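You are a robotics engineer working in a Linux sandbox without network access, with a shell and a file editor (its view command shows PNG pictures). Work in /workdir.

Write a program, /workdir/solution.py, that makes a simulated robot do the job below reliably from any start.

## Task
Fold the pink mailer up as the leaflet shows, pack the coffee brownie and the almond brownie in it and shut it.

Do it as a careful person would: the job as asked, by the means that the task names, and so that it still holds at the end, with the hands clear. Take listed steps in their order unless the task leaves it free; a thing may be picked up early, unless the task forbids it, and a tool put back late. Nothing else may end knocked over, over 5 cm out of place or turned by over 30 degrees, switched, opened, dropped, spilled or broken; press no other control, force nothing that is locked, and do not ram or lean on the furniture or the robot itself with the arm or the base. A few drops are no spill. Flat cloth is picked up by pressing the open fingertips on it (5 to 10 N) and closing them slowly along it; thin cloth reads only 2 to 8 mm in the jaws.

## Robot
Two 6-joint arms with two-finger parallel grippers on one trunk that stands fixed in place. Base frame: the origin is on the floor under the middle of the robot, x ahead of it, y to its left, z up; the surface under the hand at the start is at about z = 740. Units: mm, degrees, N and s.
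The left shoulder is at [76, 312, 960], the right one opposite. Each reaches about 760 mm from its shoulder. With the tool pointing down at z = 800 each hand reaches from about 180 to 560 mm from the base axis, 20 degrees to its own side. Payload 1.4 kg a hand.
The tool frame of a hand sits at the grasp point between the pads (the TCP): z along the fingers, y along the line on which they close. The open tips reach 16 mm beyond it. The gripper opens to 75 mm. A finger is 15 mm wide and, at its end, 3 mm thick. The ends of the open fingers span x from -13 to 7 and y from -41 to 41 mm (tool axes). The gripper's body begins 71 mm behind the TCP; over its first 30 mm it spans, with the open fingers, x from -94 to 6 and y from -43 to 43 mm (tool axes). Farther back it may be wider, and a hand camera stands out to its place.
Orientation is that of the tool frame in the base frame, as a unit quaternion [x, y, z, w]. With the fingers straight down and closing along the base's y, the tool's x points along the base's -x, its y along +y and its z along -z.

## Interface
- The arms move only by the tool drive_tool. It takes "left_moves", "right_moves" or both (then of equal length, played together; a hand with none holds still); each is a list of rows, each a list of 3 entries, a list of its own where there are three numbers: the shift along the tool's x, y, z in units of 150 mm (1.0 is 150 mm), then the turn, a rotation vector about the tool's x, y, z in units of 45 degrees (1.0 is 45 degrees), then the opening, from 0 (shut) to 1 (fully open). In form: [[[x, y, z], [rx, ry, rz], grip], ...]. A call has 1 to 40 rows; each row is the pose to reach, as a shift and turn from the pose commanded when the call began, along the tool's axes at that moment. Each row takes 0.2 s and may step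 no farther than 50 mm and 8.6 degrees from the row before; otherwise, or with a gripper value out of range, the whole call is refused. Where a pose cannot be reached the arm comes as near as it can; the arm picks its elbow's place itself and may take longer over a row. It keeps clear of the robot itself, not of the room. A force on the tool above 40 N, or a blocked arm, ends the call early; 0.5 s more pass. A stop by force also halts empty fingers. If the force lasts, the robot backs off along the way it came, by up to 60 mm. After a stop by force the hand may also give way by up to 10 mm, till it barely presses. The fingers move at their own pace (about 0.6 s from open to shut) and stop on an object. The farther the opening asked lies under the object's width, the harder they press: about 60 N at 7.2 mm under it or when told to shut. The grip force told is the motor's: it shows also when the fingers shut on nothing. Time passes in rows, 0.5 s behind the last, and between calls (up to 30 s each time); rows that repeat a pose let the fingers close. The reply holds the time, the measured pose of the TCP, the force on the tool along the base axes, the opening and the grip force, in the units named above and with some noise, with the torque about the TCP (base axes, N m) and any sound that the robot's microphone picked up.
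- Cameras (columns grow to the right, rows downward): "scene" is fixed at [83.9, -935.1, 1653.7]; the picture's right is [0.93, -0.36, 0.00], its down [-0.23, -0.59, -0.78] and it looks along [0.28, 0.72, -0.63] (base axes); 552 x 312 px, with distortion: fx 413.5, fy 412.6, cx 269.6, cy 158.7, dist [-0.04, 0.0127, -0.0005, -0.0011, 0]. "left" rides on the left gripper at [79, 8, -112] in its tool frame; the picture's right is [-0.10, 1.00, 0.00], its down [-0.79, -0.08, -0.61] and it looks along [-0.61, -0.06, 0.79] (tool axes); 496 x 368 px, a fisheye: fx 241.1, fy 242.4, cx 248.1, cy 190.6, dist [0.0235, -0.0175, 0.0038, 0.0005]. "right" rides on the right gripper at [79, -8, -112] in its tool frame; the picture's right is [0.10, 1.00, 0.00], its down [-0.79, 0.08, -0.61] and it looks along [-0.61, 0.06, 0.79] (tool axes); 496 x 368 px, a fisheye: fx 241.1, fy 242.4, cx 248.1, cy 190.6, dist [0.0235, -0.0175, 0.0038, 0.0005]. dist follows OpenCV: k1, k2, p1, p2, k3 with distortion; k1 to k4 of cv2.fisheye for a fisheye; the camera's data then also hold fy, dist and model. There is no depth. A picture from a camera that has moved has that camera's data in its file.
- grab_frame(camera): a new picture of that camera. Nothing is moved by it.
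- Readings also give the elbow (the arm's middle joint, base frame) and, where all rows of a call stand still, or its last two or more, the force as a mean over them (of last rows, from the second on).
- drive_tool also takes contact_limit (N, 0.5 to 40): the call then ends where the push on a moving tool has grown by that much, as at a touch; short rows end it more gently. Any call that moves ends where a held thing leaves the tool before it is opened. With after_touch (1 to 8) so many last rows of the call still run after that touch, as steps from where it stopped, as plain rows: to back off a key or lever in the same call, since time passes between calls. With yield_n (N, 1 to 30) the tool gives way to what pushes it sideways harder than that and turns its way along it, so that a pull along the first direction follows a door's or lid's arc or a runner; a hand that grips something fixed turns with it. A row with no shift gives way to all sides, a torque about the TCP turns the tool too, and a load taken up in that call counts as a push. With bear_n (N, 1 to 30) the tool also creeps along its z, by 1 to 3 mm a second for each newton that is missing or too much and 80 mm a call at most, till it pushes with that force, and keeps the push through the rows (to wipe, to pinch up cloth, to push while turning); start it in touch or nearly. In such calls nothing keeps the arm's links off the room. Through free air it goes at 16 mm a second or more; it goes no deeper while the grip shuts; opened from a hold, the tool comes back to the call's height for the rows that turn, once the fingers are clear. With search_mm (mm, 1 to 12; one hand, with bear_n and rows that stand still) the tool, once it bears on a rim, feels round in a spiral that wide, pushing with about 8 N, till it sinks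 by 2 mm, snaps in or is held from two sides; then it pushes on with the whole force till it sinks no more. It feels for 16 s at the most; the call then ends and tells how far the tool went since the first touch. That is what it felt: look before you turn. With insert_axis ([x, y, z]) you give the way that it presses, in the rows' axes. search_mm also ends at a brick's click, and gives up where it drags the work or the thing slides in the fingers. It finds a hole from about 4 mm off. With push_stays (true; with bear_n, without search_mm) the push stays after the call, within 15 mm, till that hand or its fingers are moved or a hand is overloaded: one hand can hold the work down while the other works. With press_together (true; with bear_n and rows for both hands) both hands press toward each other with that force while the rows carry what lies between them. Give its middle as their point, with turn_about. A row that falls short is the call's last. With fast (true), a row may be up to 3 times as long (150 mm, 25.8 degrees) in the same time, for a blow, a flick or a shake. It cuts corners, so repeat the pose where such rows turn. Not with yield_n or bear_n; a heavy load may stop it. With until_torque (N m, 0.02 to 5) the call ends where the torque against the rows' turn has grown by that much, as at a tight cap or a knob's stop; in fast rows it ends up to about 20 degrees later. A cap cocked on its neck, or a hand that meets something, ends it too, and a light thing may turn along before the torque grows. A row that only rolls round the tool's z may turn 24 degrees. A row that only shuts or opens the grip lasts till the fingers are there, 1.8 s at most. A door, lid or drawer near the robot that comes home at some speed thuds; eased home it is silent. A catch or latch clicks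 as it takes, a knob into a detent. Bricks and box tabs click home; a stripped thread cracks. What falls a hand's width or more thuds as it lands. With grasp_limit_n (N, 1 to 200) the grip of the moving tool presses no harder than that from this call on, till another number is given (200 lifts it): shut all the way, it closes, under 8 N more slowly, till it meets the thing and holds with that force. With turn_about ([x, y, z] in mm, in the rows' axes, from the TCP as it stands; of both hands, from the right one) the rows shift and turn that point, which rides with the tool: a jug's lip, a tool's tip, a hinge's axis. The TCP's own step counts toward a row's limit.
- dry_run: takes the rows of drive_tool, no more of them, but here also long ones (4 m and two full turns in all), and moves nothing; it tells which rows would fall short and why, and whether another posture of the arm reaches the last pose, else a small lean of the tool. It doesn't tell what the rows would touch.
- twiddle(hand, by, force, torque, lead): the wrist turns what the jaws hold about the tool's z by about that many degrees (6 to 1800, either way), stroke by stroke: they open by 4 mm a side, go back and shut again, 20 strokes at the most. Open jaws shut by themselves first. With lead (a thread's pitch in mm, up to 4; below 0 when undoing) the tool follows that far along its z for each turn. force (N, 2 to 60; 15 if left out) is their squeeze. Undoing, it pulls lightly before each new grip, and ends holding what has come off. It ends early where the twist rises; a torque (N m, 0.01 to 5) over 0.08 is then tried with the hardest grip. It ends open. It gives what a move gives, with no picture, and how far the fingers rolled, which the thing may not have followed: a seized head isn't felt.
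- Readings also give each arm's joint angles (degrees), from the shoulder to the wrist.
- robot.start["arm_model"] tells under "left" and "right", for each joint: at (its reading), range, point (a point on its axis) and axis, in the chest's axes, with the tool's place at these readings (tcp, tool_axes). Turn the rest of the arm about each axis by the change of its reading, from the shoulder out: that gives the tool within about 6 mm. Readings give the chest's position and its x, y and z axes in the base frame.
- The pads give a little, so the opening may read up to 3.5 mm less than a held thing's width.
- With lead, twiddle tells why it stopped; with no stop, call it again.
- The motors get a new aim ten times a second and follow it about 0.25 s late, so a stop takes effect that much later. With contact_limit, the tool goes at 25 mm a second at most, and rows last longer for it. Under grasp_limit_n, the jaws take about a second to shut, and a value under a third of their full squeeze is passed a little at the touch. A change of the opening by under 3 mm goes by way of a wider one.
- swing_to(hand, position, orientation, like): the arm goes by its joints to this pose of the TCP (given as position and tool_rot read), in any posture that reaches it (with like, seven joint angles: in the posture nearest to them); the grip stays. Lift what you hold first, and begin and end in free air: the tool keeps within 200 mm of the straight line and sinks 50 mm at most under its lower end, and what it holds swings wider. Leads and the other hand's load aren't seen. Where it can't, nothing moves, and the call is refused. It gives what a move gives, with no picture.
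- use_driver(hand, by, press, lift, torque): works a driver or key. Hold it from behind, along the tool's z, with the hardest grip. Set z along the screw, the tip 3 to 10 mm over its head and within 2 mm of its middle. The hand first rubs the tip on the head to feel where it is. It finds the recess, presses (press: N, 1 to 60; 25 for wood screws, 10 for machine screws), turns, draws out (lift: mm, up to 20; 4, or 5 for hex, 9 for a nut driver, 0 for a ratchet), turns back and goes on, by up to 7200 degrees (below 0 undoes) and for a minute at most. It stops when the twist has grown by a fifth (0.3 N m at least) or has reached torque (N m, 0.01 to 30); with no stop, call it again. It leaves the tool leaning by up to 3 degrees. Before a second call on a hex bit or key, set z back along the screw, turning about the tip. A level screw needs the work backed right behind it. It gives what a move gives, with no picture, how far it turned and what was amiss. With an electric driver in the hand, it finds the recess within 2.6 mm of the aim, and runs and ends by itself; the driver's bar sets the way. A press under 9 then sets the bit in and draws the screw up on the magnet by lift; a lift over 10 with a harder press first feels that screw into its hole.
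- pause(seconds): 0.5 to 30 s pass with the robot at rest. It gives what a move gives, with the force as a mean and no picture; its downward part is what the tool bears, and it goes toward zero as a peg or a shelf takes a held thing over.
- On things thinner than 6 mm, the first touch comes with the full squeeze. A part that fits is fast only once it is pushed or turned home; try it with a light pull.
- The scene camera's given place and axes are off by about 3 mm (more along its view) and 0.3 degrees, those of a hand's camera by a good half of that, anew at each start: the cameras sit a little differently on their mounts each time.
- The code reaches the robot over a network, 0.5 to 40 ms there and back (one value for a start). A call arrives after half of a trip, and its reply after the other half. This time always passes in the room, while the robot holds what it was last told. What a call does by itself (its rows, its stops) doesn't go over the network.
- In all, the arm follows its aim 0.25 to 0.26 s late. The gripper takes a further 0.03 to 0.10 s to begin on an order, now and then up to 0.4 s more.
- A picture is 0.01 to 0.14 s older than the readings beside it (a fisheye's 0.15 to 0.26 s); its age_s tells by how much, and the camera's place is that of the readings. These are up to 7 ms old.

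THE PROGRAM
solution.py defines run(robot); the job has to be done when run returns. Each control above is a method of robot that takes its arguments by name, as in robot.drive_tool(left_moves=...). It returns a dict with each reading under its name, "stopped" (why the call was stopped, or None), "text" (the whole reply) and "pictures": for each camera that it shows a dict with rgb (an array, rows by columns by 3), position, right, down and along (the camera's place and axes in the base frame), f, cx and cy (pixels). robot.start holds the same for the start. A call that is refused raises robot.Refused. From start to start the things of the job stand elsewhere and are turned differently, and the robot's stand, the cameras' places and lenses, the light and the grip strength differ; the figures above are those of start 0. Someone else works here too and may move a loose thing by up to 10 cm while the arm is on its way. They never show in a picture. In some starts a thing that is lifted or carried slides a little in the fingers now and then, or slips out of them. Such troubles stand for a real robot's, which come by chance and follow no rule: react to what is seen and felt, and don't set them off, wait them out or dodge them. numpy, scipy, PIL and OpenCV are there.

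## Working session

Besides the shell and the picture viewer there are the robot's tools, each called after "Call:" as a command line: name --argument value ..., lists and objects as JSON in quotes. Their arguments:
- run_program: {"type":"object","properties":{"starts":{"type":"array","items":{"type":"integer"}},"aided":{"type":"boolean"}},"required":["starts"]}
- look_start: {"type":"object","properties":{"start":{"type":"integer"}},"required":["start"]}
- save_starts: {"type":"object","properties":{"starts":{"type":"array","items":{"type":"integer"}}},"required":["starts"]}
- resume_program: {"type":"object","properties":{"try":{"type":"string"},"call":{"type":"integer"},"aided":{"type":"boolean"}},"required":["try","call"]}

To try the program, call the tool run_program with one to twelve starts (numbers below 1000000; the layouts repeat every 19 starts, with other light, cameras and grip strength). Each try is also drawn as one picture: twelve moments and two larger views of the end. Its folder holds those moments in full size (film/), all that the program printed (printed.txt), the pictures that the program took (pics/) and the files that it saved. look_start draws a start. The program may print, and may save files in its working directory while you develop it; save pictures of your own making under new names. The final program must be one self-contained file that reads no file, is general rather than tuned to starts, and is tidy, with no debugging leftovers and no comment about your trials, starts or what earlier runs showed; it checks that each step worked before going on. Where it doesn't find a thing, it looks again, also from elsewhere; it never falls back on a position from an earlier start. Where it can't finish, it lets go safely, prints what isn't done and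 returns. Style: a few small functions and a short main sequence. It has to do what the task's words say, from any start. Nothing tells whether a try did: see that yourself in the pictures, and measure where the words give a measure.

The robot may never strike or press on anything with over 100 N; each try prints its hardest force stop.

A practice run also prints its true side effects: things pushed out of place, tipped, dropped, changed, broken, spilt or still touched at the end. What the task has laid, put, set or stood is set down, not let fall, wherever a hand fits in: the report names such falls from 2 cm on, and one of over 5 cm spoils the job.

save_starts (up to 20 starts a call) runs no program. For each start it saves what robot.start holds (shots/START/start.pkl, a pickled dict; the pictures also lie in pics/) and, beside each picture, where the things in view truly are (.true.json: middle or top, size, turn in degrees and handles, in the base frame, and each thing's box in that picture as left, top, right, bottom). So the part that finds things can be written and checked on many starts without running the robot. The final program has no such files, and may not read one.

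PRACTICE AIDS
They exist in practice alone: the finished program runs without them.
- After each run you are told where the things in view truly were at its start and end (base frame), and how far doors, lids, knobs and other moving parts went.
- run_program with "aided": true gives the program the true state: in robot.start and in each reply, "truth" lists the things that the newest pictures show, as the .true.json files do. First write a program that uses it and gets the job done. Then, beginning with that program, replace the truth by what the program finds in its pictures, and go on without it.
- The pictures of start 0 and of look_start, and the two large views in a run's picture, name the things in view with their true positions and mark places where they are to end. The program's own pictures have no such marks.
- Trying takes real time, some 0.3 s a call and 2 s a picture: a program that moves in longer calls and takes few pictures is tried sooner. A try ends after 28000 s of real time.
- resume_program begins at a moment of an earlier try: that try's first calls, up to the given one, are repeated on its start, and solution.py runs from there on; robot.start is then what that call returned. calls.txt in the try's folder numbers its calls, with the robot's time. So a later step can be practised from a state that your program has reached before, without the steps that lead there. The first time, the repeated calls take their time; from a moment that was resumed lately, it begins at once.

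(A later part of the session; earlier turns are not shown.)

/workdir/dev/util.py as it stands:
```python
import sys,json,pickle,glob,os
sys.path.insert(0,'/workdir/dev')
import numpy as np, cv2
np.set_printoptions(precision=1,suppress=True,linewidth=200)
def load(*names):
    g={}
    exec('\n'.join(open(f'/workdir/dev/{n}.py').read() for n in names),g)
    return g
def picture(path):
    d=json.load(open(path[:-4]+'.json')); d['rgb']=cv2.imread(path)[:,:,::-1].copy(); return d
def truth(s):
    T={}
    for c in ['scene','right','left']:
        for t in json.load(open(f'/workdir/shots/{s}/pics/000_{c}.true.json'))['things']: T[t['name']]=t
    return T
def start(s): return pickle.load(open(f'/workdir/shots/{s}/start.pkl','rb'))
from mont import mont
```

```bash
cd /workdir/dev; cat p7_fold.py p8_lid.py; cat harness.py; cat /tmp/b1.py
```

```text
# ---------------------------------------------------------------- folding

def spring(angle, rest, stiffness):
    """The torque that a crease takes at this angle when it last came to rest at that one."""
    return stiffness * np.clip(angle - rest, 0, 0.44 * angle + 6)


def table(x, *rows):
    """Interpolates rows of numbers by their first column."""
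    first, *others = np.transpose(rows)
    return [np.interp(x, first, column) for column in others]


def park(hands, *arms):
    hands.play(*[Path(arm).swing(leaning([300, 380, 170], 15)) for arm in arms])


def loosen_side(hands, arm):
    span = Span(hands, arm, (INNER, -5), -X, -90, 62, 15)
    span.lift(45)
    span.drop(22)


def loosen_back(hands, arm):
    span = Span(hands, arm, (118, 63), -Y, 0, 58)
    span.lift(58)
    span.drop(22, 64)


def loosen_front(hands, arm):
    span = Span(hands, arm, (60, -END), Y, 0, 60, 22)
    span.lift(41)
    span.drop(22)


def push_back(hands, arm, top, holder):
    """Sweeps the back wall up to this angle from the side."""
    def at(angle):
        r, u, lean = table(angle, (4, 80, 100, 60), (8, 75, 90, 62), (20, 68, 86, 70), (32, 60, 82, 75), (60, 50, 78, 76),
                           (100, 52, 74, 72), (120, 54, 72, 60), (140, 54, 70, 52))
        return leaning([u, END + r * cos(angle), r * sin(angle)], lean, -5, -90)

    def add(path, angle, rest, more=0):
        force = more + (spring(angle, rest, 4.4) + 30 * cos(angle) * (angle > rest)) / 55
        path.to(at(angle), push=(Z * cos(angle) - Y * sin(angle)) * force, pace=8)

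    rest = hands.angles["back"]
    first = max(4, rest - 16)
    entry = pose(X * 90) @ at(first)
    hands.place(hands.path(arm, CORNER).jaws(0).swing(pose([20, 0, 70]) @ entry).to(entry, pace=15))
    hold(hands, hands.other(arm), *holder)
    path = hands.path(arm, CORNER).to(at(first), pace=12)
    for angle in np.linspace(first, top, 12):
        add(path, angle, rest + 5)
    add(path, top, rest + 5, 5 * (top > 120))
    hands.play(path.wait(3))
    report(hands, 'back top', 'scene')
    path, rest = hands.path(arm, CORNER), 0.56 * top - 3
    for angle in np.linspace(top, rest - 18, 7):
        add(path, angle, rest)
    hands.play(path.to(push=[0, 0, 0]).by(X * 110, pace=15).by([20, 0, 70]))
    hands.play(lift_off(hands, hands.other(arm), 60))
    report(hands, 'back free', 'scene')


def start_back(hands, arm):
    push_back(hands, arm, 88, ((15, -28), 25, -5, 52))


def finish_back(hands, arm):
    push_back(hands, arm, 140, ((0, -100), 35, -15, 30))


def drag(hands, goal, points):
    """Slides the mailer to this pose under two fingertips."""
    def at(arm, share, p):
        return leaning(apply(inv(hands.box) @ between(hands.box, goal, share), [*p, 1.5]) * [arm.side, 1, 1], 14, 0, -90)

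    both = list(zip(hands.both, points))
    hands.place(*[hands.path(arm).jaws(0).swing(pose([20, 0, 90]) @ at(arm, 0, p)).to(pose(Z * 25) @ at(arm, 0, p))
                  .to(pose(Z * 8) @ at(arm, 0, p), pace=9) for arm, p in both], within=3)
    hands.play(*[hands.path(arm).to(at(arm, 0, p), pace=1.5).to(push=-Z * 6).wait(1) for arm, p in both])
    paths = [hands.path(arm) for arm in hands.both]
    n = int(max(np.linalg.norm(at(arm, 1, p) - at(arm, 0, p)) for arm, p in both) / 8) + 2
    for path, (arm, p) in zip(paths, both):
        for i in range(1, n + 1):
            step = (at(arm, i / n, p) - path.T)[:3, 3]
            path.to(at(arm, i / n, p), push=3 * step / (np.linalg.norm(step) + 0.5) - Z * 6)
    hands.play(*[path.wait(2) for path in paths])
    report(hands, 'dragged', 'scene')
    paths = [hands.path(arm) for arm in hands.both]
    hands.play(*[path.by((path.T - path.local(path.arm.place))[:3, 3] * [1, 1, 0], pace=5).wait(2) for path in paths])
    report(hands, 'corrected', 'scene')
    paths = [hands.path(arm) for arm in hands.both]
    hands.play(*[path.to(path.local(path.arm.place), push=-Z * 6).to(push=[0, 0, 0]).by([20, 0, 90]) for path in paths])


def at_front(angle):
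    """The pose of the near fingertip on the outside of the front wall."""
    r, tilt, lean = table(angle, (0, 59, 22, 12), (16, 54, 25, 12), (30, 52, 27, 12), (50, 50, 26, 17), (70, 48, 18, 22),
                          (90, 48, 10, 27), (115, 49, 8, 32), (140, 50, 8, 32))
    return spot([68, -END - r * cos(angle), r * sin(angle)], (lean, -tilt), 0)


def push_front(hands, arm):
    """Gets the near finger's pad under the front wall's edge and sweeps the wall up."""
    def add(path, angle, rest, more=0):
        path.to(at_front(angle), push=(Z * cos(angle) + Y * sin(angle)) * (more + spring(angle, rest, 4.4) / 55), pace=8)

    tip, entry = CHISEL, pose(-Y * 16) @ at_front(4)
    hands.place(hands.path(arm, tip).jaws(40).swing(pose([0, 30, 100]) @ entry).to(pose(Z * 40) @ entry).to(pose(Z * 16) @ entry, pace=12), within=3)
    hands.place(hands.path(arm, tip).to(entry, pace=4))
    hold(hands, hands.other(arm), (12, 28), 40, 0, 24)
    path = hands.path(arm, tip)
    for angle in np.linspace(4, 140, 12):
        add(path, angle, hands.angles["front"], *table(angle, (4, 0), (16, 1.3), (45, 1.8), (70, 0.6), (90, 0)))
    add(path, 140, hands.angles["front"], 5)
    hands.play(path.wait(3))
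    report(hands, 'front top', 'scene')
    path = hands.path(arm, tip)
    for angle in np.linspace(140, 66, 6):
        add(path, angle, 76)
    hands.play(path.by(Z * 40, pace=15).by([60, 0, 50]))
    hands.play(lift_off(hands, hands.other(arm), 80))
    report(hands, 'front free', 'scene')


def fold_ear(hands, arm, wall):
    """Bends the ear of the front or back wall well past square."""
    end, ear = 1 if wall == "back" else -1, (wall + " ear", 1)

    def add(path, angle, rest):
        panel = folded(ear, {wall: hands.angles[wall], ear: angle})
        yaw, = table(angle, (0, -35), (60, -5), (160, 0)) if end < 0 else table(angle, (30, -3), (90, -40), (160, -68))
        return path.to(leaning(np.maximum(apply(panel, [EAR + 44, end * (END + 20), -5]), [0, -200, 8]), 42, yaw, -90),
                       push=panel[:3, 2] * spring(angle, rest, 1.44) / 46, pace=10)

    first = add(hands.path(arm), -32, 0).T
    hands.place(hands.path(arm).jaws(0).swing(pose([70, 0, 60]) @ first).to(pose([45, 0, 10]) @ first), within=3)
    path = hands.path(arm).to(first, pace=12)
    for angle in range(-20, 161, 20):
        add(path, angle, 0)
    hands.play(path.wait(2))
    report(hands, wall + ' ear top', 'scene')
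    path = hands.path(arm)
    for angle in range(140, 59, -20):
        add(path, angle, 82)
    hands.play(path.by([60, 0, 30], pace=20))
    report(hands, wall + ' ear free', 'scene')


def fold_ears(hands, arm):
    hold(hands, hands.other(arm), (140, -12), 15, 0, 55)
    fold_ear(hands, arm, "back")
    fold_ear(hands, arm, "front")
    hands.play(lift_off(hands, hands.other(arm), 90))


def sideways(p, lean, pitch=20):
    """A pose with the jaws closing across a side wall, pitched away from the lid."""
    return pose(p, turn(Y * lean) @ turn(X * pitch) @ leaning(p, 0, -90)[:3, :3])


def square_walls(hands, arm):
    """Stands the front and back walls upright by bearing on their ears; the other hand keeps them so."""
    def path(wall):
        return hands.path(arms[wall], SLOPE + Y * (31 if wall == "back" else 10))

    def at(wall, share):
        ear, first = (wall + " ear", 1), hands.angles[wall]
        panel = folded(ear, {wall: first + share * (94 - first), ear: hands.angles[ear[0], arms[wall].side]})
        return leaning(apply(panel, [EAR + 30, ENDS[wall] * 121.4, 0]), 42, 0, 180)

    holder = hands.other(arm)
    arms = {"front": arm, "back": holder}
    hands.place(*[path(wall).jaws(62 * (wall == "back")).swing(pose([50, -20, 60]) @ at(wall, 0)).to(pose(Z * 20) @ at(wall, 0), pace=15)
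                  for wall in arms], within=2.5)
    hands.play(*[path(wall).to(at(wall, 0), pace=4).to(push=-Z * 6).wait(1) for wall in arms])
    report(hands, 'landed', 'scene')
    paths = {"front": path("front"), "back": path("back").wait(3)}
    for wall in arms:
        for share in np.linspace(0, 1, 8)[1:]:
            paths[wall].to(at(wall, share), push=[0, -1.5 * ENDS[wall], -6 - 5 * share], pace=7)
    hands.play(*[path.wait(2) for path in paths.values()])
    report(hands, 'squared', 'scene')
    hands.play(hands.path(holder, SLOPE).to(push=-Z * 20).wait(2))
    hands.play(lift_off(hands, arm, 30).by([70, 0, 20]), hands.path(holder, SLOPE).wait(4).jaws(48, 3))
    report(hands, 'pressed', 'scene')


ROLL = ((12, 28, 38, 0, 68, 20, 0.2, -0.4), (28, 40, 34, 0, 74, 20, 0.6, -0.4), (38, 48, 32, 28, 76, 20, 0.8, -0.2),
        (48, 55, 31, 56, 76, 20, 0.9, 0), (66, 76, 30, 56, 73, 24, 1.6, 0.4), (76, 90, 30, 50, 58, 32, 2, 1),
        (84, 104, 30, 45, 44, 40, 2.4, 1.6), (89, 120, 30, 39, 31, 45, 2.6, 2.4), (90, 136, 32, 32, 22, 48, 2.6, 2.5),
        (90, 152, 36, 24, 14, 48, 2.4, 2.5), (90, 168, 40, 17, 6, 48, 2, 2.5))


def roll_side(hands, arm):
    """Scoops a side up by its inner wall and pinches it over the ears."""
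    hands.place(hands.path(arm, PAD).jaws(0).swing(sideways([270, 24, 80], 60)).to(sideways([255, 24, 30], 60)), within=3)
    hands.place(hands.path(arm, PAD).to(sideways([245, 24, 6], 60), pace=6))
    path = hands.path(arm, PAD).to(sideways([216, 24, 6], 60), pace=10)
    for outer, bend, reach, gap, lean, pitch, inward, down in ROLL:
        angles = {("outer", 1): outer, ("rim", 1): bend / 2, ("inner", 1): bend / 2}
        touch = apply(folded(("inner", 1), angles), [INNER + reach, 24, -2])
        path.jaws(gap).to(sideways(touch, lean, pitch) @ pose(-Y * gap / 2), push=[-inward, 0, -down], pace=16)
    hands.play(path.wait(1), grasp_limit_n=35)
    report(hands, 'rolled', 'scene')


def on_rim(hands, arm, gap, force):
    """The jaws hold a side together while the gripper's body bears on its rim."""
    return hands.path(arm, HEEL).jaws(gap).to(sideways([95.5, -42, 66], 0, 48), push=-Z * force, pace=8).wait(3)


def lock_side(hands, arm, holder=None):
    """Presses a rolled side home; True where its tabs were heard to click."""
    hands.heard = ""
    hands.play(on_rim(hands, arm, 16, 10))
    for force in (27, 31):
        hands.play(on_rim(hands, arm, 7, 14).jaws(10.2, 3))
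        report(hands, 'pinched', 'scene')
        if holder and holder.push.any():
            hands.play(hands.path(holder, SLOPE).to(push=[0, 0, 0]).by(Z * 14, pace=6).by([50, 0, 50]))
        hands.play(on_rim(hands, arm, 10.2, force))
        report(hands, 'pressed', 'scene')
        if "click" in hands.heard:
            hands.play(on_rim(hands, arm, 7, 14))
            return True
    return False


def let_go(hands, *arms):
    hands.play(*[hands.path(arm, HEEL).jaws(34, 3).to(push=[0, 0, 0]).by([0, -20, 90], pace=20) for arm in arms])
    report(hands, 'free', 'scene')
# ---------------------------------------------------------------- the lid

BAR = np.array([-21.0, 0, 2])


def on_lid(panel, point, back, slant, bend=0):
    """Where a point of a wing or the tuck lies when the lid stands at this slant."""
    return apply(folded(panel, {"back": back, "lid": slant - back, panel: bend}), point)


def barring(p, pitch, yaw=0):
    """A pose in which the fingers' sloping backs face the middle of the box."""
    return pose(p, turn(Z * yaw) @ turn(X * pitch) @ leaning(p, 45)[:3, :3])


def fold_wings(hands):
    """Both hands squeeze the wings in by their edges, and draw the lid down till the wings are inside the walls."""
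    back, first = hands.angles["back"], hands.angles["back"] + hands.angles["lid"]

    def at(bend, slant):
        depth, yaw = table(bend, (0, 54.7, -8), (60, 54.7, -4), (90, 54.7, 8))
        return barring(on_lid(("wing", 1), [WING + depth, 210, -1.5], back, slant, bend), *table(slant, (90, 62), (140, 76)), yaw)

    hands.place(*[hands.path(arm, BAR).jaws(0).swing(pose([60, -30, 20]) @ at(0, first)).to(pose(X * 12) @ at(0, first), pace=15)
                  for arm in hands.both], within=2.5)
    report(hands, 'beside', 'scene')
    keys = [(0, first, 0.6, 0), (8, first + 4, 1.4, 0.3), (20, first + 7, 1.8, 0.3), (40, 84, 1.8, 0), (60, 86, 1.8, 0), (80, 88, 2.2, 0), (96, 90, 3, 0)]
    keys += [(98, slant, 3.2, 0) for slant in (100, 110, 120, 130, 140)]
    paths = [hands.path(arm, BAR) for arm in hands.both]
    for bend, slant, inward, forward in keys:
        for path in paths:
            path.to(at(bend, slant), push=[-inward, -forward, -0.8 * (slant > 95)], pace=7)
        if STEP:
            hands.play(*paths); report(hands, f'{bend} {slant:.0f}', 'scene'); paths = [hands.path(arm, BAR) for arm in hands.both]
    hands.play(*[path.wait(2) for path in paths])
    report(hands, 'drawn', 'scene')
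    hands.play(*[hands.path(arm, BAR).to(push=[0, 0, 0]).by([25, 0, 5], pace=8).by([30, -10, 30]) for arm in hands.both])
    report(hands, 'wings free', 'scene')
# ---- development harness
import pickle, time, base64, sys, os, traceback
np.set_printoptions(precision=1, suppress=True, linewidth=200)
LOGF = None
def log(*a):
    global LOGF
    if LOGF is None: LOGF = open('log.txt', 'w')
    print(*a, file=LOGF, flush=True)
class Spy:
    def __init__(s, robot, n=0):
        s.robot, s.start, s.Refused, s.n, s.truth, s.shots, s.hands, s.t = robot, robot.start, robot.Refused, n, {}, [], None, 0
        s.note(robot.start)
    def note(s, r):
        s.fresh = {t['name'].replace('pink mailer ', ''): t for t in r.get('truth') or []}
        s.truth.update(s.fresh); s.t = r.get('t', s.t)
    def __getattr__(s, name):
        def call(**k):
            r = getattr(s.robot, name)(**k); s.n += 1; s.note(r)
            if r.get('stopped'): log(f'  #{s.n} STOPPED', r['stopped'][:110])
            extra = [l for l in r['text'].split('\n') if l and not l.startswith(('left_', 'right_', 'chest', 't:', 'left joints', 'right joints', 'taken', 'stops so far', 'stopped in'))]
            if extra and name != 'dry_run': log(f'  #{s.n} t={s.t}', extra)
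            if name == 'grab_frame':
                p = r['pictures'][k['camera']]; cam = Camera(p); arm = getattr(s.hands, k['camera'], None)
                T = cam.pose if arm is None else arm.camera_pose(arm.angles, arm.lead, inv(arm.reading) @ cam.pose, arm.error)
                s.shots.append(dict(n=s.n, cam=k['camera'], pic=p, pose=T, truth=dict(s.fresh), tools={a.name: (a.place, a.gap) for a in s.hands.both}, box=getattr(s.hands,'box',None)))
            return r
        return call
    def dump(s): pickle.dump(s.shots, open('shots.pkl', 'wb'))
SHORT = {'front wall': 'F', 'back wall': 'B', 'lid': 'Lid', 'tuck flap': 'Tk'}
def angles(spy):
    f = lambda n: SHORT.get(n) or ''.join(w[0] for w in n.split()).replace('l', 'L', 1).replace('r', 'R', 1) if n[0] in 'lr' else SHORT.get(n, n)
    m = spy.fresh.get('pink mailer')
    now = {f(n): round(t['now']) for n, t in sorted(spy.fresh.items()) if 'now' in t}
    if m: now['box'] = '%d,%d,%d,%d' % (*m['centre'][:2], m['yaw'], m['tilt'])
    old = vars(spy).setdefault('told', {}); new = {k: v for k, v in now.items() if (v != old.get(k) if k == 'box' else abs(v - old.get(k, 0)) > 1)}; old.update(new)
    return ' '.join(f'{k}={v}' for k, v in new.items())
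def felt(a):
    J = slopes(lambda q: apply(a.forward(q), a.point), a.q)[1]; C = J @ np.diag(180 / np.pi / STIFFNESS) @ J.T
    return a.push + np.linalg.solve(C, apply(a.aim, a.point) - apply(a.place, a.point))
def report(hands, tag, cam=None):
    spy = hands.robot
    if cam: hands.look(cam)
    B = inv(hands.box)
    log(f'#{spy.n} {tag}:', angles(spy) if cam else '', *[f'| {a.name[0]} tip{ints(apply(B @ a.place, a.point))} off{ints(B[:3, :3] @ (apply(a.place, a.point) - apply(a.aim, a.point)))} F{ints(B[:3, :3] @ felt(a))} g{a.gap:.0f}/{getattr(hands, "reply", {}).get(a.name + "_grasp_force", 0):.0f}N' for a in hands.both if a.place[2, 3] < 915 and (a.push[2] > -17 or np.linalg.norm(apart(a.place, a.aim)[:2]) > 5 or not hands.other(a).push.any())])
def ints(v): return '(' + ','.join(str(int(round(x))) for x in v) + ')'
def checkpoint(hands, tag):
    spy = hands.robot
    state = {k: v for k, v in vars(hands).items() if k not in ('robot', 'left', 'right', 'both', 'reply', 'play', 'give_up')}
    pickle.dump(dict(n=spy.n, state=state, arms=[vars(a) for a in hands.both]), open(f'ck_{tag}.pkl', 'wb')); log(f'== checkpoint {tag} call {spy.n} t={spy.t}')
RESUME = None
def begin(robot):
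    ck = pickle.loads(base64.b64decode(RESUME)) if RESUME else None
    spy = Spy(robot, ck['n'] if ck else 0)
    if not ck:
        hands = Hands(spy)
    else:
        hands = Hands.__new__(Hands); hands.robot = spy; vars(hands).update(ck['state'])
        hands.both = hands.left, hands.right = Arm.__new__(Arm), Arm.__new__(Arm)
        for a, v in zip(hands.both, ck['arms']): a.point = TIP; vars(a).update(v)
    spy.hands = hands
    return hands
def true_box(spy):
    T = spy.truth; m = T['pink mailer']; P = []; Q = []
    for n, p in {'left front ear': (-122.3, -91.8), 'right front ear': (122.3, -91.8), 'left back ear': (-122.3, 91.8), 'right back ear': (122.3, 91.8), 'left inner wall': (-199.2, 0), 'right inner wall': (199.2, 0), 'lid': (0, 184.6), 'front wall': (0, -92.9), 'back wall': (0, 93), 'pink mailer': (0, 0), 'left outer wall': (-130, 0), 'right outer wall': (130, 0)}.items():
        if n in T: P.append(complex(*p)); Q.append(complex(*T[n]['centre'][:2]))
    P, Q = np.array(P), np.array(Q); r = ((Q - Q.mean()) * np.conj(P - P.mean())).sum(); r /= abs(r); c = Q.mean() - r * P.mean()
    return pose([c.real, c.imag, 741.5], turn(Z * np.degrees(np.angle(r))))
LONG = {'front': 'front wall', 'back': 'back wall', 'lid': 'lid', 'tuck': 'tuck flap', **{(k, s): w + ' ' + n for s, w in ((1, 'right'), (-1, 'left')) for k, n in {'front ear': 'front ear', 'back ear': 'back ear', 'wing': 'lid wing', 'outer': 'outer wall', 'rim': 'wall top', 'inner': 'inner wall'}.items()}}
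def locate(hands, guess=None):
    if globals().get('DRY'):
        if guess is not None: hands.box = guess
        return
    hands.look('scene'); T = hands.robot.fresh
    if 'pink mailer' not in T: log('  not in view'); return
    hands.angles = {n: hands.robot.truth.get(LONG[n], {}).get('now', getattr(hands, 'angles', {}).get(n, 0)) for n in LONG}
    Q, A = [], []
    for n, p, a in [('front wall', -1j * END, -1), ('back wall', 1j * END, 1), ('right outer wall', SIDE, -1j), ('left outer wall', -SIDE, 1j)]:
        if n in T: Q.append((complex(*T[n]['pivot'][:2]), p)); A.append(complex(*T[n]['axis'][:2]) / a)
    Q.append((complex(*T['pink mailer']['centre'][:2]), 0)); A.append(np.exp(1j * np.radians(T['pink mailer']['yaw'])))
    r = np.mean(A); r /= abs(r); c = np.mean([q - r * p for q, p in Q])
    hands.box = pose([c.real, c.imag, 741.5], turn(Z * np.degrees(np.angle(r)))); log(f'  located {c.real:.1f} {c.imag:.1f} {np.degrees(np.angle(r)):.1f}', angles(hands.robot))
def run(robot):
    t0 = time.time(); hands = begin(robot)
    try: experiment(hands)
    except Exception: log(traceback.format_exc()); print(traceback.format_exc()[-600:])
    hands.robot.dump(); log('wall', round(time.time() - t0), 'sim', hands.robot.t)
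def traced(hands, n, cam='scene', least=12):
    """long paths are played n rows at a time, with a report after each part"""
    def play(*paths, **o):
        count = max(len(p.rows) for p in paths)
        if count < least or not any(r[2].any() and r[2][2] > -12 for p in paths for r in p.rows): return Hands.play(hands, *paths, **o)
        rows = [p.wait(count - len(p.rows)).rows for p in paths]
        for i in range(0, count, n):
            for p, r in zip(paths, rows): p.rows = r[i:i + n]
            if not Hands.play(hands, *paths, **o): return False
            report(hands, f'row {i + n}', cam)
            if hasattr(hands, 'give_up') and hands.give_up(): raise NotDone('given up')
        return True
    if n: hands.play = play
    else: vars(hands).pop('play', None)
import sys; sys.path.insert(0,'/workdir/dev')
from loc import *
BOX={'back':84.4,'front':84.4,'lid':0,'front ear':89.5,'back ear':89.5,'outer':89.8,'rim':82,'inner':98}
code='''
def pack(sim):
    B=sim.box()
    for i,v in enumerate((25,-20)):
        a=sim.m.joint(f'b{i}').qposadr[0]; sim.d.qpos[a:a+3]=apply(B,[0,v,11.6])/1e3; sim.d.qpos[a+3:a+7]=sim.d.qpos[3:7]
    a=sim.m.joint('lid').qposadr[0]; sim.d.qpos[a]=np.radians(-11); sim.m.qpos_spring[a]=np.radians(-2); sim.run(0.5)
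def step(hands):
    pack(sim); locate(hands); fold_wings(hands)
'''
import loc
short0=loc.short
loc.short=lambda A: ' '.join(f'{tag(n)}={A[n]:.0f}' for n in('back','lid','tuck',('wing',1),('wing',-1)))
said=Sim.said
Sim.said=lambda s,least=.15: ' '.join(w for w in said(s,least).split() if w[1]=='_' or any(k in w for k in('wing','lid','tuck')))
if __name__=='__main__': show(code,(440,-2,-90),BOX,eye=(450,-450,300),at=(0,0,100),span=520)
```

```bash
cd /workdir/dev; cat sim.py loc.py; cat mk.py log.sh; cat e19.py
```

```text
"""My own small physics model of the arms and the card, from measured values. Offers the robot's calls."""
import os,sys,pickle,copy
os.environ['MUJOCO_GL']='disable'
sys.path.insert(0,'/workdir/dev')
import mujoco
from util import *
K=load('p1_math','p2_arm','p3_cam','p4_model'); globals().update({k:K[k] for k in 'Arm pose inv apply turn turn_of PANELS folded X Y Z Rotation SHOULDER UPPER FORE CRANK WRIST WRIST_IN_TOOL FRICTION LOW HIGH sin cos unit heading nudge'.split()})
KP=np.array([80,80,80,10,10,10.]); KD=np.array([5,5,5,1.5,1.5,1.5])
NAME={'floor':'pink mailer','front':'front wall','back':'back wall','lid':'lid','tuck':'tuck flap'}
for s,w in((1,'right'),(-1,'left')):
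    for k,n in{'front ear':'front ear','back ear':'back ear','wing':'lid wing','outer':'outer wall','rim':'wall top','inner':'inner wall'}.items(): NAME[k,s]=w+' '+n
def tag(n): return n if isinstance(n,str) else ('R' if n[1]>0 else 'L')+n[0].replace(' ','_')
CREASE=dict(front=4.5,back=4.5,lid=4.1,tuck=3.9,wing=2.65,outer=2.9,rim=2.9,inner=1.5); CREASE['front ear']=CREASE['back ear']=1.44
HINGES=[n for n in PANELS if n!='floor']
def f(v,k=1e-3): return ' '.join(f'{x*k:.6g}' for x in np.ravel(v))
def quat(R): return f(np.roll(Rotation.from_matrix(R).as_quat(),1),1)
def xml(mu,mucard):
    meshes=[]
    def mesh(name,V): meshes.append(f'<mesh name="{name}" vertex="{f(V)}"/>'); return f'type="mesh" mesh="{name}"'
    def panel(n,origin):
        parent,point,axis,outline=PANELS[n]; o=np.array(outline,float); p=np.r_[point,0] if parent else np.zeros(3)
        if n[0]=='inner': o=o[abs(o[:,0])<231]; o[:,0]=np.clip(o[:,0],-229.3,229.3)
        if 'ear' in n[0]: o[:,1]=np.sign(o[:,1])*np.maximum(abs(o[:,1]),65.3)
        lo,hi=o.min(0),o.max(0)
        if n in('floor','front','back','lid') or n[0] in('outer','rim'): g=f'type="box" pos="{f(np.r_[(lo+hi)/2,0]-p)}" size="{f(np.r_[(hi-lo)/2,1.5])}"'
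        else: g=mesh(tag(n),[np.r_[q,z]-p for q in o for z in(-1.5,1.5)])
        more=''
        def block(name,a,b,extra=''): a,b=np.array(a,float),np.array(b,float); return f'<geom name="{name}" class="card" type="box" pos="{f(np.r_[(a+b)/2,0]-p)}" size="{f(np.r_[abs(b-a)/2,1.5])}" {extra}/>'
        if n=='floor':
            g=f'type="box" size="{f([90,61.5,1.5])}"'
            more=''.join(block(f'floor{k}{i}',(k*u0,v0),(k*u1,v1)) for k in(1,-1) for i,(u0,u1,v0,v1) in enumerate([(95.2,98.3,-61.5,61.5),(90,95.2,-61.5,-46),(90,95.2,-20,20),(90,95.2,46,61.5)]))
        if n[0]=='inner': more=''.join(block(f'{tag(n)}tab{k}',(n[1]*222,k*22),(n[1]*232.2,k*43)) for k in(1,-1))
        j=f'<joint name="{tag(n)}" axis="{f(axis,1)}" stiffness="{0.72*CREASE[n if isinstance(n,str) else n[0]]*180/np.pi/1000}" frictionloss="{0.72*CREASE[n if isinstance(n,str) else n[0]]*9/1000}" solreffriction="0.004 1" solimpfriction="0.999 0.9999 0.001" damping="0.004" armature="2e-5" range="-178 178" limited="true"/>' if parent else '<joint type="free" name="floor"/>'
        return f'<body name="{tag(n)}" pos="{f(p-origin)}">{j}<geom name="{tag(n)}" class="card" {g}/>'+more+''.join(panel(c,p) for c in PANELS if PANELS[c][0]==n)+'</body>'
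    def ring(z,s):
        lo=np.interp(-z,[-16,0,20,38,71],[-8,-18,-35,-53,-90]); t=np.interp(-z,[-16,0,20,40,60,71],[3,5,11.5,21,32,32])
        return [(x,s*y,z) for x in(4,lo) for y in(0,t)]
    def arm(a,s):
        J=lambda i,ax: f'<joint name="{a}{i}" axis="{ax}" damping="{KD[i]}" armature="{0.04 if i<3 else 0.005}" frictionloss="{np.radians(FRICTION[i])*KP[i]}" solreffriction="0.004 1" solimpfriction="0.999 0.9999 0.001"/>'
        fingers=''.join(f'<body name="{a}f{k}" gravcomp="1"><joint name="{a}f{k}" type="slide" axis="0 {k} 0" armature="0.6" damping="120" range="0 0.0375" limited="true"/>'+''.join(f'<geom name="{a}_finger{"+" if k>0 else "-"}{i}" class="hand" mass="0.02" {mesh(f"{a}f{k}{i}",ring(z0,k)+ring(z1,k))}/>' for i,(z0,z1) in enumerate([(16,0),(0,-20),(-20,-38),(-38,-71)]))+'</body>' for k in(1,-1))
        Rt=np.diag([-1.,1,-1]); e=FORE*np.array([-sin(CRANK),0,cos(CRANK)])
        return f'''<body name="{a}0" pos="{f([60,-300*s,960])}" gravcomp="1">{J(0,f"0 0 {s}")}<geom class="ghost" size="0.03" mass="0.5"/>
<body pos="{f([SHOULDER,0,0])}" gravcomp="1">{J(1,"0 1 0")}<geom name="{a}_upper" class="hand" type="capsule" size="0.034" fromto="0 0 0.02 0 0 {UPPER/1000}" mass="1.2"/>
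<body pos="{f([0,0,UPPER])}" gravcomp="1">{J(2,"0 1 0")}<geom name="{a}_fore" class="hand" type="capsule" size="0.03" fromto="-0.06 0 0 {f(e)}" mass="1"/>
<body pos="{f(e)}" gravcomp="1">{J(3,"0 1 0")}<geom name="{a}_wrist" class="hand" type="capsule" size="0.034" fromto="{f([0,0,WRIST])} {f([70,0,WRIST])}" mass="0.4"/>
<body pos="{f([0,0,WRIST])}" quat="{quat(turn(Y*180)@turn(X*90*s))}" gravcomp="1">{J(4,f"{-s} 0 0")}<geom class="ghost" size="0.03" mass="0.3"/>
<body gravcomp="1">{J(5,f"0 0 {-s}")}<geom class="ghost" size="0.03" mass="0.1"/>
<body name="{a}tool" pos="{f(-Rt@WRIST_IN_TOOL)}" quat="{quat(Rt)}" gravcomp="1">
<geom name="{a}_body" class="hand" type="box" pos="-0.044 0 -0.086" size="0.05 0.043 0.015" mass="0.3"/>
<geom name="{a}_motor" class="hand" type="cylinder" pos="-0.044 0 -0.135" size="0.031 0.035" mass="0.3"/>
<geom name="{a}_cam" class="hand" type="box" pos="0.08 0 -0.118" size="0.016 0.018 0.016" mass="0.03"/>
<geom name="{a}_bracket" class="hand" type="box" pos="0.03 0 -0.121" size="0.04 0.01 0.006" mass="0.01"/>{fingers}</body></body></body></body></body></body></body>'''
    world=panel('floor',np.zeros(3))+arm('l',-1)+arm('r',1)+''.join(f'<body name="b{i}" pos="0.4 {y} 0.75"><joint type="free" name="b{i}"/><geom name="brownie{i}" class="card" type="box" size="0.0525 0.02 0.01" mass="0.06" friction="0.5"/></body>' for i,y in enumerate((.6,-.6)))
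    act=''.join(f'<position joint="{a}{i}" kp="{KP[i]}"/>' for a in'lr' for i in range(6))+''.join(f'<position joint="{a}f1" kp="33000" forcerange="-120 120" forcelimited="true"/>' for a in'lr')
    eq=''.join(f'<joint joint1="{a}f1" joint2="{a}f-1" solref="0.004 1" solimp="0.99 0.999 0.001"/>' for a in'lr')
    ex=''
    return f'''<mujoco><compiler angle="degree"/><option timestep="0.002" integrator="implicitfast" cone="elliptic" impratio="5" iterations="40" tolerance="1e-7" noslip_iterations="2"/>
<default><geom solref="0.004 1" solimp="0.99 0.999 0.0005"/>
<default class="card"><geom density="165" friction="{mucard}" contype="1" conaffinity="15"/></default>
<default class="hand"><geom friction="{mu}" contype="2" conaffinity="9"/></default><default class="ghost"><geom contype="0" conaffinity="0" group="3"/></default></default>
<asset>{"".join(meshes)}</asset><worldbody><geom name="table" type="plane" size="2 2 1" pos="0 0 0.74" friction="0.35" contype="8" conaffinity="3"/>
<geom name="trunk" type="box" pos="0.01 0 0.82" size="0.15 0.445 0.035" contype="8" conaffinity="3"/>{world}</worldbody><contact>{ex}</contact><equality>{eq}</equality><actuator>{act}</actuator></mujoco>'''.replace('name="l_','contype="4" conaffinity="11" name="l_')
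BASE=start(17)
class Sim:
    class Refused(Exception): pass
    def __init__(s,box=(410,0,-90),angles={},seed=0,noise=0.0,mu=0.7,mucard=0.4,stiff=1.0):
        s.args=dict(seed=seed,noise=noise,mu=mu,mucard=mucard,stiff=stiff); s.m=m=mujoco.MjModel.from_xml_string(xml(mu,mucard)); s.d=d=mujoco.MjData(m); r=np.random.default_rng(seed)
        adr=lambda n: m.joint(n).qposadr[0]
        s.h=np.array([adr(tag(n)) for n in HINGES]); s.j={a:np.array([adr(f'{a[0]}{i}') for i in range(6)]) for a in('left','right')}; s.g={a:adr(a[0]+'f1') for a in s.j}
        for n in HINGES: m.joint(tag(n)).stiffness[0]*=stiff
        s.off={a:r.normal(0,0.13*noise,6) for a in s.j}
        for a in s.j:
            for i in range(6): m.joint(f'{a[0]}{i}').frictionloss[0]*=1+0.2*noise*r.uniform(-1,1)
        st={k:v for k,v in BASE.items() if k!='pictures'}; st['chest position']=[0,0,960]; st['chest axes']=np.eye(3).tolist()
        s.kin={a:Arm(st,a) for a in s.j}; s.target={a:s.kin[a].angles.copy() for a in s.j}; s.command={a:s.kin[a].reading for a in s.j}; s.grip={a:1. for a in s.j}; s.jaw={a:1. for a in s.j}; s.limit={a:60 for a in s.j}
        for a in s.j: d.qpos[s.j[a]]=np.radians(s.target[a]+s.off[a]); d.qpos[s.g[a]]=d.qpos[adr(a[0]+'f-1')]=0.0375
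        s.locked={1:False,-1:False}; s.set(box,angles); s.film=[]; s.touch={}; s.start=dict(st); s.run(0.3); s.start.update(s.reply()); s.start['truth']=s.truth()
    def set(s,box=None,angles=None):
        if box is not None: s.d.qpos[:7]=[box[0]/1e3,box[1]/1e3,.7415,cos(box[2]/2),0,0,sin(box[2]/2)]
        if angles is not None:
            a=np.array([angles.get(n,angles.get(n[0],0)) for n in HINGES],float); s.d.qpos[s.h]=np.radians(a); s.m.qpos_spring[s.h]=np.radians(np.maximum(0,a-8.5+8*np.cos(np.radians(a))*[n=='back' for n in HINGES])*(a>5))
            for n in('front','back'):
                if angles.get(n,0)>48: s.m.qpos_spring[s.h[HINGES.index(n)]]=np.radians(65+2*(n=='back'))
            for k in(1,-1):
                if all(angles.get((n,k),angles.get(n,0))>75 for n in('outer','rim','inner')): s.lock(k)
        s.d.qvel[:]=0; mujoco.mj_forward(s.m,s.d)
    def lock(s,k):
        s.locked[k]=True
        for n in('outer','rim','inner'): j=s.m.joint(tag((n,k))); j.stiffness[0]=5; s.m.qpos_spring[j.qposadr[0]]=np.radians(dict(outer=90,rim=80,inner=100)[n]); j.damping[0]=0.03
    def angles(s): return dict(zip(HINGES,np.degrees(s.d.qpos[s.h])))
    def box(s): return pose(s.d.qpos[:3]*1e3,s.d.xmat[s.m.body('floor').id].reshape(3,3))
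    def save(s): return pickle.dumps(dict(args=s.args,qpos=s.d.qpos,spring=s.m.qpos_spring,time=s.d.time,**{k:getattr(s,k) for k in'target command grip jaw limit locked'.split()}))
    @staticmethod
    def load(b,**args):
        c=pickle.loads(b); s=Sim(**{**c.pop('args'),**args}); s.d.qpos[:]=c.pop('qpos'); s.m.qpos_spring[:]=c.pop('spring'); s.d.time=c.pop('time'); s.d.qvel[:]=0; vars(s).update(c)
        for k in(1,-1):
            if s.locked[k]: s.lock(k)
        mujoco.mj_forward(s.m,s.d); s.start.update(s.reply()); return s
    def contacts(s):
        out={}; F=np.zeros(6); total={'l':np.zeros(3),'r':np.zeros(3)}; B=inv(s.box())
        for i,c in enumerate(s.d.contact):
            a,b=s.m.geom(c.geom1).name,s.m.geom(c.geom2).name; mujoco.mj_contactForce(s.m,s.d,i,F); w=c.frame.reshape(3,3).T@F[:3]
            for n,k in((a,-1),(b,1)):
                if n[1]=='_': total[n[0]]+=k*w
            a,b=[('floor' if x.startswith('floor') else x) for x in(a,b)]
            if F[0]>0.01 and('table' not in(a,b) or '_' in(a[1],b[1])):
                key=tuple(sorted((a,b),key=lambda n:(n[1]!='_',n))); e=out.setdefault(key,[0,np.zeros(3)]); e[0]+=F[0]; e[1]+=F[0]*apply(B,c.pos*1e3)
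        return {k:(v[0],v[1]/v[0]) for k,v in out.items()},total
    def said(s,least=0.15): return ' '.join(f"{a}>{b}:{F:.1f}@{p[0]:.0f},{p[1]:.0f},{p[2]:.0f}" for(a,b),(F,p) in s.contacts()[0].items() if F>least)
    def run(s,seconds,goal=None,watch=None):
        n=int(round(seconds/0.02)); first=dict(s.target); m,d=s.m,s.d; free=np.array([not(h[0] in('outer','rim','inner') and s.locked[h[1]]) for h in HINGES])
        for i in range(1,n+1):
            for k,a in enumerate(s.j):
                if goal and a in goal: s.target[a]=first[a]+(goal[a]-first[a])*i/n
                d.ctrl[6*k:6*k+6]=np.radians(s.target[a]+s.off[a]); s.jaw[a]+=np.clip(s.grip[a]-s.jaw[a],-.033,.033); d.ctrl[12+k]=s.jaw[a]*0.0375-(0.002 if s.jaw[a]<=0 else 0); m.actuator_forcerange[12+k]=[-2*s.limit[a],120]
            mujoco.mj_step(m,d,10)
            t=np.degrees(d.qpos[s.h]); r=np.degrees(m.qpos_spring[s.h]); r2=np.maximum(r,np.where(t>27,.575*(t-27),t-27)); r2=np.minimum(r2,np.where(t>-27,t+27,.575*(t+27))); m.qpos_spring[s.h[free]]=np.radians(r2[free])
            if i%5==0:
                A=s.angles()
                for k in(1,-1):
                    if not s.locked[k] and A['outer',k]>60:
                        p=apply(folded(('inner',k),A),[k*230.4,0,0])
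                        if abs(p[0]*k-91.7)<2.2 and A['rim',k]>78: s.lock(k); free=np.array([not(h[0] in('outer','rim','inner') and s.locked[h[1]]) for h in HINGES]); s.sound='click'
                C,total=s.contacts()
                for key,(F,p) in C.items(): s.touch[key]=max(s.touch.get(key,0),F)
                if watch and max(np.linalg.norm(total[a[0]]) for a in watch)>40: return 'stopped: the force on the tool passed its limit at 40 N'
    def reply(s,stopped=None):
        r=dict(t=round(s.d.time,1),stopped=stopped,text='heard: click, click' if getattr(s,'sound',None) else ''); s.sound=None; total=s.contacts()[1]
        for k,a in enumerate(s.j):
            T=s.kin[a].forward(np.degrees(s.d.qpos[s.j[a]])-s.off[a]); r[a+'_position']=T[:3,3].tolist(); r[a+'_tool_rot']=Rotation.from_matrix(T[:3,:3]).as_quat().tolist()
            r[a+'_finger_gap']=s.d.qpos[s.g[a]]*2e3; r[a+'_contact_force']=total[a[0]].tolist(); r[a+'_grasp_force']=max(0,-s.d.actuator_force[12+k]/2)
        return r
    def drive_tool(s,left_moves=None,right_moves=None,grasp_limit_n=None,**o):
        moves={a:v for a,v in(('left',left_moves),('right',right_moves)) if v}; first=dict(s.command); stopped=None; far=False
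        for a in moves:
            if grasp_limit_n: s.limit[a]=min(60,grasp_limit_n)
        for i in range(len(next(iter(moves.values())))):
            goal={}
            for a in moves:
                p,w,s.grip[a]=moves[a][i]; s.command[a]=first[a]@pose(np.array(p)*150,turn(np.array(w)*45)); goal[a]=np.clip(s.kin[a].inverse(s.command[a]),LOW-3,HIGH+3)
            stopped=s.run(0.2,goal,moves)
            if s.every and i%s.every==0: s.snap()
            if stopped:
                for a in s.j: s.target[a]=np.degrees(s.d.qpos[s.j[a]])-s.off[a]; s.command[a]=s.kin[a].forward(s.target[a])
                break
        s.run(0.4); return s.reply(stopped)
    every=0
    def swing_to(s,hand,position,orientation):
        s.command[hand]=pose(position,Rotation.from_quat(orientation).as_matrix()); s.run(0.4,{hand:s.kin[hand].inverse(s.command[hand])}); return s.reply()
    def pause(s,seconds): s.run(seconds); return s.reply()
    def truth(s):
        B=s.box(); A=s.angles(); out=[dict(name='pink mailer',centre=B[:3,3].round().tolist(),yaw=round(heading(B[:3,0]),1),tilt=round(np.degrees(np.arccos(min(1,B[2,2])))))]
        for n in HINGES:
            T=B@folded(n,A); o=np.array(PANELS[n][3]); out.append(dict(name='pink mailer '+NAME[n],now=A[n],centre=apply(T,np.r_[(o.min(0)+o.max(0))/2,0]).tolist(),pivot=apply(T,np.r_[PANELS[n][1],0]).tolist(),axis=(T[:3,:3]@PANELS[n][2]).tolist()))
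        for i,n in enumerate(('coffee brownie','almond brownie')):
            b=s.d.body(f'b{i}'); out.append(dict(name=n,centre=(b.xpos*1e3).tolist(),yaw=heading(b.xmat.reshape(3,3)[:,0]),tilt=np.degrees(np.arccos(min(1,b.xmat[8])))))
        return out
    def grab_frame(s,camera): r=s.reply(); r['truth']=s.truth(); r['pictures']={camera:dict(rgb=np.zeros((2,2,3),np.uint8),f=1,cx=0,cy=0,right=X,down=Y,along=Z,position=[0,0,0])}; return r
    def snap(s,label=''): s.film.append((label,s.d.qpos.copy()))
    def render(s,qpos=None,eye=(500,-420,380),at=(0,0,45),size=(330,250),span=430,frame=None):
        d=mujoco.MjData(s.m); d.qpos[:]=s.d.qpos if qpos is None else qpos; mujoco.mj_kinematics(s.m,d)
        B=frame if frame is not None else pose(d.qpos[:3]*1e3,turn(Z*heading(d.xmat[s.m.body('floor').id].reshape(3,3)[:,0]))); e,a=apply(B,eye),apply(B,at); z=unit(a-e); x=unit(np.cross(z,Z)); y=np.cross(z,x); w,h=size
        u,v=np.meshgrid(np.arange(w)-w/2,np.arange(h)-h/2); V=z*(np.linalg.norm(a-e)*w/span)+u[...,None]*x+v[...,None]*y; V=(V/np.linalg.norm(V,axis=2,keepdims=True)).reshape(-1,3)
        g=np.zeros(len(V),np.int32); D=np.zeros(len(V)); N=np.zeros(len(V)*3); groups=s.m.geom_group.copy()
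        for i in range(s.m.ngeom):
            if s.m.geom(i).name.endswith(('trunk','upper','fore')): s.m.geom_group[i]=3
        mujoco.mj_multiRay(s.m,d,e/1e3,V.ravel(),np.array([1,1,1,0,0,0],np.uint8),1,-1,g,D,N,len(V),10); s.m.geom_group[:]=groups
        def colour(n): return (215,225,230) if n=='table' else (120,190,120) if n[:2]=='l_' else (220,150,100) if n[:2]=='r_' else (90,200,240) if 'ear' in n or 'wing' in n else (80,110,150) if 'brownie' in n else (230,150,230) if 'inner' in n or 'tuck' in n else (170,150,250)
        C=np.array([colour(s.m.geom(i).name+'  ') if s.m.geom(i).name!='table' else (215,225,230) for i in range(s.m.ngeom)]+[(255,255,255)],float)
        im=(C[g]*(0.6+0.4*abs(N.reshape(-1,3)@unit(B[:3,:3]@[.45,-.25,.85])))[:,None]).reshape(h,w,3); g=g.reshape(h,w); im[1:][g[1:]!=g[:-1]]*=.55; im[:,1:][g[:,1:]!=g[:,:-1]]*=.55
        return im.astype(np.uint8)
    def sheet(s,frames=None,cols=4,out='/workdir/v/m.png',**view):
        ims=[]
        for label,q in frames or s.film: im=s.render(q,**view); cv2.putText(im,label[:40],(3,13),0,0.45,(0,0,0),1); ims.append(im)
        mont(ims,1,cols,out)
"""helpers to run solution pieces on my own model"""
import sys,glob,time; sys.path.insert(0,'/workdir/dev')
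from sim import *
def program():
    G={}; exec(compile(''.join(open(f).read() for f in sorted(glob.glob('/workdir/dev/p[0-9]*_*.py')))+open('/workdir/dev/harness.py').read(),'prog','exec'),G); G['STEP']=False; return G
def setup(sim,G=None,quiet=False,park=True):
    G=G or program(); G['log']=(lambda *a:None) if quiet else print; hands=G['begin'](sim); hands.box=pose(np.r_[sim.box()[:2,3],741.5],turn(Z*heading(sim.box()[:3,0])))
    def report(hands,tag,cam=None):
        sim.snap(tag)
        if quiet: return
        hands.robot.note(dict(truth=sim.truth())); B=inv(hands.box)
        print(f'{tag}:',short(sim.angles()),*[f'| {a.name[0]} off{(B[:3,:3]@(apply(a.place,a.point)-apply(a.aim,a.point))).round().astype(int)} g{a.gap:.0f}' for a in hands.both if a.place[2,3]<860 and a.push[2]>-17],'||',' '.join(w for w in sim.said().split() if not(w[1]=='_' and '>floor' in w)))
    G['report']=report; G['checkpoint']=lambda *a: None
    if park: hands.place(*[G['Path'](a).jaws(0).swing(G['spot']([330,380,170])) for a in hands.both],within=9)
    return G,hands
import multiprocessing as mp
def short(A,least=3):
    return ' '.join(f'{tag(n).replace("_ear","E").replace("front","F").replace("back","B")}={A[n]:.0f}' for n in HINGES if abs(A[n])>least)
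def limits(G,hands,sim):
    """watches commanded rows for joint limits, the trunk and the other arm"""
    worst=sim.worst=dict(limit=99,told=999,trunk=999); row=G['Arm'].row
    def watched(a,q,*r):
        T=row(a,q,*r); a.told=a.inverse(T); a.k=getattr(a,'k',0)+1
        worst['limit']=min(worst['limit'],(q-LOW).min(),(HIGH-q).min(),q[2]-21)
        if a.k%3==0:
            A=a.balls(a.told,a.grip*75)[7:]; worst['trunk']=min(worst['trunk'],(np.linalg.norm(np.maximum(0,abs(A[:,:3]-[10,0,820])-[150,445,35]),axis=1)-A[:,3]).min())
        a.trail=getattr(a,'trail',[])+[(a.told,a.grip)]
        return T
    G['Arm'].row=watched; play=G['Hands'].play
    def played(h,*p,**o):
        for a in h.both: a.trail=[(getattr(a,'told',a.q),a.grip)]
        r=play(h,*p,**o); n=max(len(a.trail) for a in h.both)
        for i in list(range(1,n,2))+[n-1]: worst['told']=min(worst['told'],G['clearance'](*[a.balls(a.trail[min(i,len(a.trail)-1)][0],a.trail[min(i,len(a.trail)-1)][1]*75) for a in h.both]))
        if not r: sim.stops=getattr(sim,'stops',0)+1
        return r
    G['Hands'].play=played
MU=[0.7,0.45]
def world(seed,box,angles,noise=1.0,code='',quiet=True):
    r=np.random.default_rng(seed+1000); k=noise if seed else 0
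    A={n:(lambda a:a+(r.normal(0,1.5)*k if 5<abs(a)<88 else 0))(angles.get(n,angles.get(n[0],0))) for n in HINGES}
    sim=Sim(np.array(box)+k*r.normal(0,[5,5,1.5]),A,seed,k,mu=MU[0]+0.15*k*r.uniform(-1,1),mucard=MU[1]+0.25*MU[1]*k*r.uniform(-1,1),stiff=1+0.1*k*r.uniform(-1,1))
    G=program(); exec(code,G); G,hands=setup(sim,G,quiet); limits(G,hands,sim)
    def locate(h,guess=None):
        h.box=pose(np.r_[sim.box()[:2,3]+k*r.normal(0,1.2,2),741.5],turn(Z*(heading(sim.box()[:3,0])+k*r.normal(0,.4))))
        h.angles={n:a+k*r.normal(0,1.5) for n,a in sim.angles().items()}
    G['locate']=locate; locate(hands); sim.touch={}; sim.t0=sim.d.time; sim.b0=sim.box(); G['sim']=sim
    return sim,G,hands
def summary(sim,hide=()):
    T={}
    for(a,b),F in sim.touch.items():
        if a[1]=='_' and F>1: k=a.rstrip('+-0123')+'>'+b; T[k]=max(T.get(k,0),F)
    D=inv(sim.b0)@sim.box()
    return f"{short(sim.angles())} | moved {D[0,3]:.0f},{D[1,3]:.0f},{heading(D[:3,0]):.0f} {'LOCK'*sum(sim.locked.values())} {'STOP'*getattr(sim,'stops',0)} t{sim.d.time-sim.t0:.0f} "+' '.join(f'{k}{v:.0f}' for k,v in sim.worst.items() if v<dict(limit=1,told=25,trunk=35)[k])+' | '+' '.join(f'{k}:{F:.0f}' for k,F in T.items() if k not in hide)
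def _one(a):
    seed,box,angles,noise,code,hide=a; sim,G,hands=world(seed,box,angles,noise,code)
    try: G['step'](hands)
    except G['NotDone'] as e: return f'{seed}: NOTDONE {e} '+summary(sim,hide)
    return f'{seed}: '+getattr(sim,'note','')+summary(sim,hide)
def trials(code,box,angles,seeds=range(6),noise=1.0,hide=()):
    with mp.Pool(2) as p:
        for line in p.imap(_one,[(s,box,angles,noise,code,hide) for s in seeds]): print(line[:260])
def show(code,box,angles,seed=0,noise=1.0,**view):
    sim,G,hands=world(seed,box,angles,noise,code,quiet=False); G['STEP']=True
    try: G['step'](hands)
    except G['NotDone'] as e: print('NOTDONE',e)
    print(summary(sim)); sim.sheet(**view); return sim
def trace(sim,every=2,least=0.3,skip=()):
    """prints contacts as they change"""
    run=sim.run; st=dict(n=0,last=None)
    def traced(seconds,*a,**k):
        r=run(seconds,*a,**k); st['n']+=1; C={k:v for k,v in sim.contacts()[0].items() if v[0]>least and not any(k[0].startswith(x) for x in skip)}; keys=frozenset((a.rstrip('0123'),b) for a,b in C)
        if keys!=st['last'] or(keys and st['n']%every==0): print(f'  t{sim.d.time-sim.t0:.1f}',short(sim.angles()),'|',' '.join(f"{a}>{b}:{F:.1f}@{p[0]:.0f},{p[1]:.0f},{p[2]:.0f}" for(a,b),(F,p) in C.items()))
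        st['last']=keys; return r
    sim.run=traced
#!/usr/bin/env python3
"""mk.py experiment [run checkpoint]: builds solution.py for a development run"""
import sys,glob,base64,pickle
src=''.join(open(f).read() for f in sorted(glob.glob('/workdir/dev/p[0-9]*_*.py')))+open('/workdir/dev/harness.py').read()+open(f'/workdir/dev/{sys.argv[1]}.py').read()
if len(sys.argv)>2:
    f=glob.glob(f'/workdir/runs/{sys.argv[2]}*/ck_{sys.argv[3]}.pkl')[0]; b=open(f,'rb').read()
    src=src.replace('RESUME = None','RESUME = %r'%base64.b64encode(b).decode()); print('resume',f.split('/')[-2],'call',pickle.loads(b)['n'])
compile(src,'solution.py','exec'); open('/workdir/solution.py','w').write(src)
#!/bin/bash
grep -v "^ *\(File\|~\|\^\|try:\|if not ok\|Traceback\)" $(/workdir/dev/last.sh)/log.txt | cut -c1-${1:-230}
def need(ok):
    if not ok: raise NotDone('step failed')
def experiment(hands):
    L, R = hands.both
    roll_side(hands, R); need(lock_side(hands, R, L)); locate(hands); checkpoint(hands, 'sideR')
    roll_side(hands, L); checkpoint(hands, 'rolledL'); need(lock_side(hands, L))
    let_go(hands, L, R); park(hands, L, R); locate(hands)
    checkpoint(hands, 'box')
```

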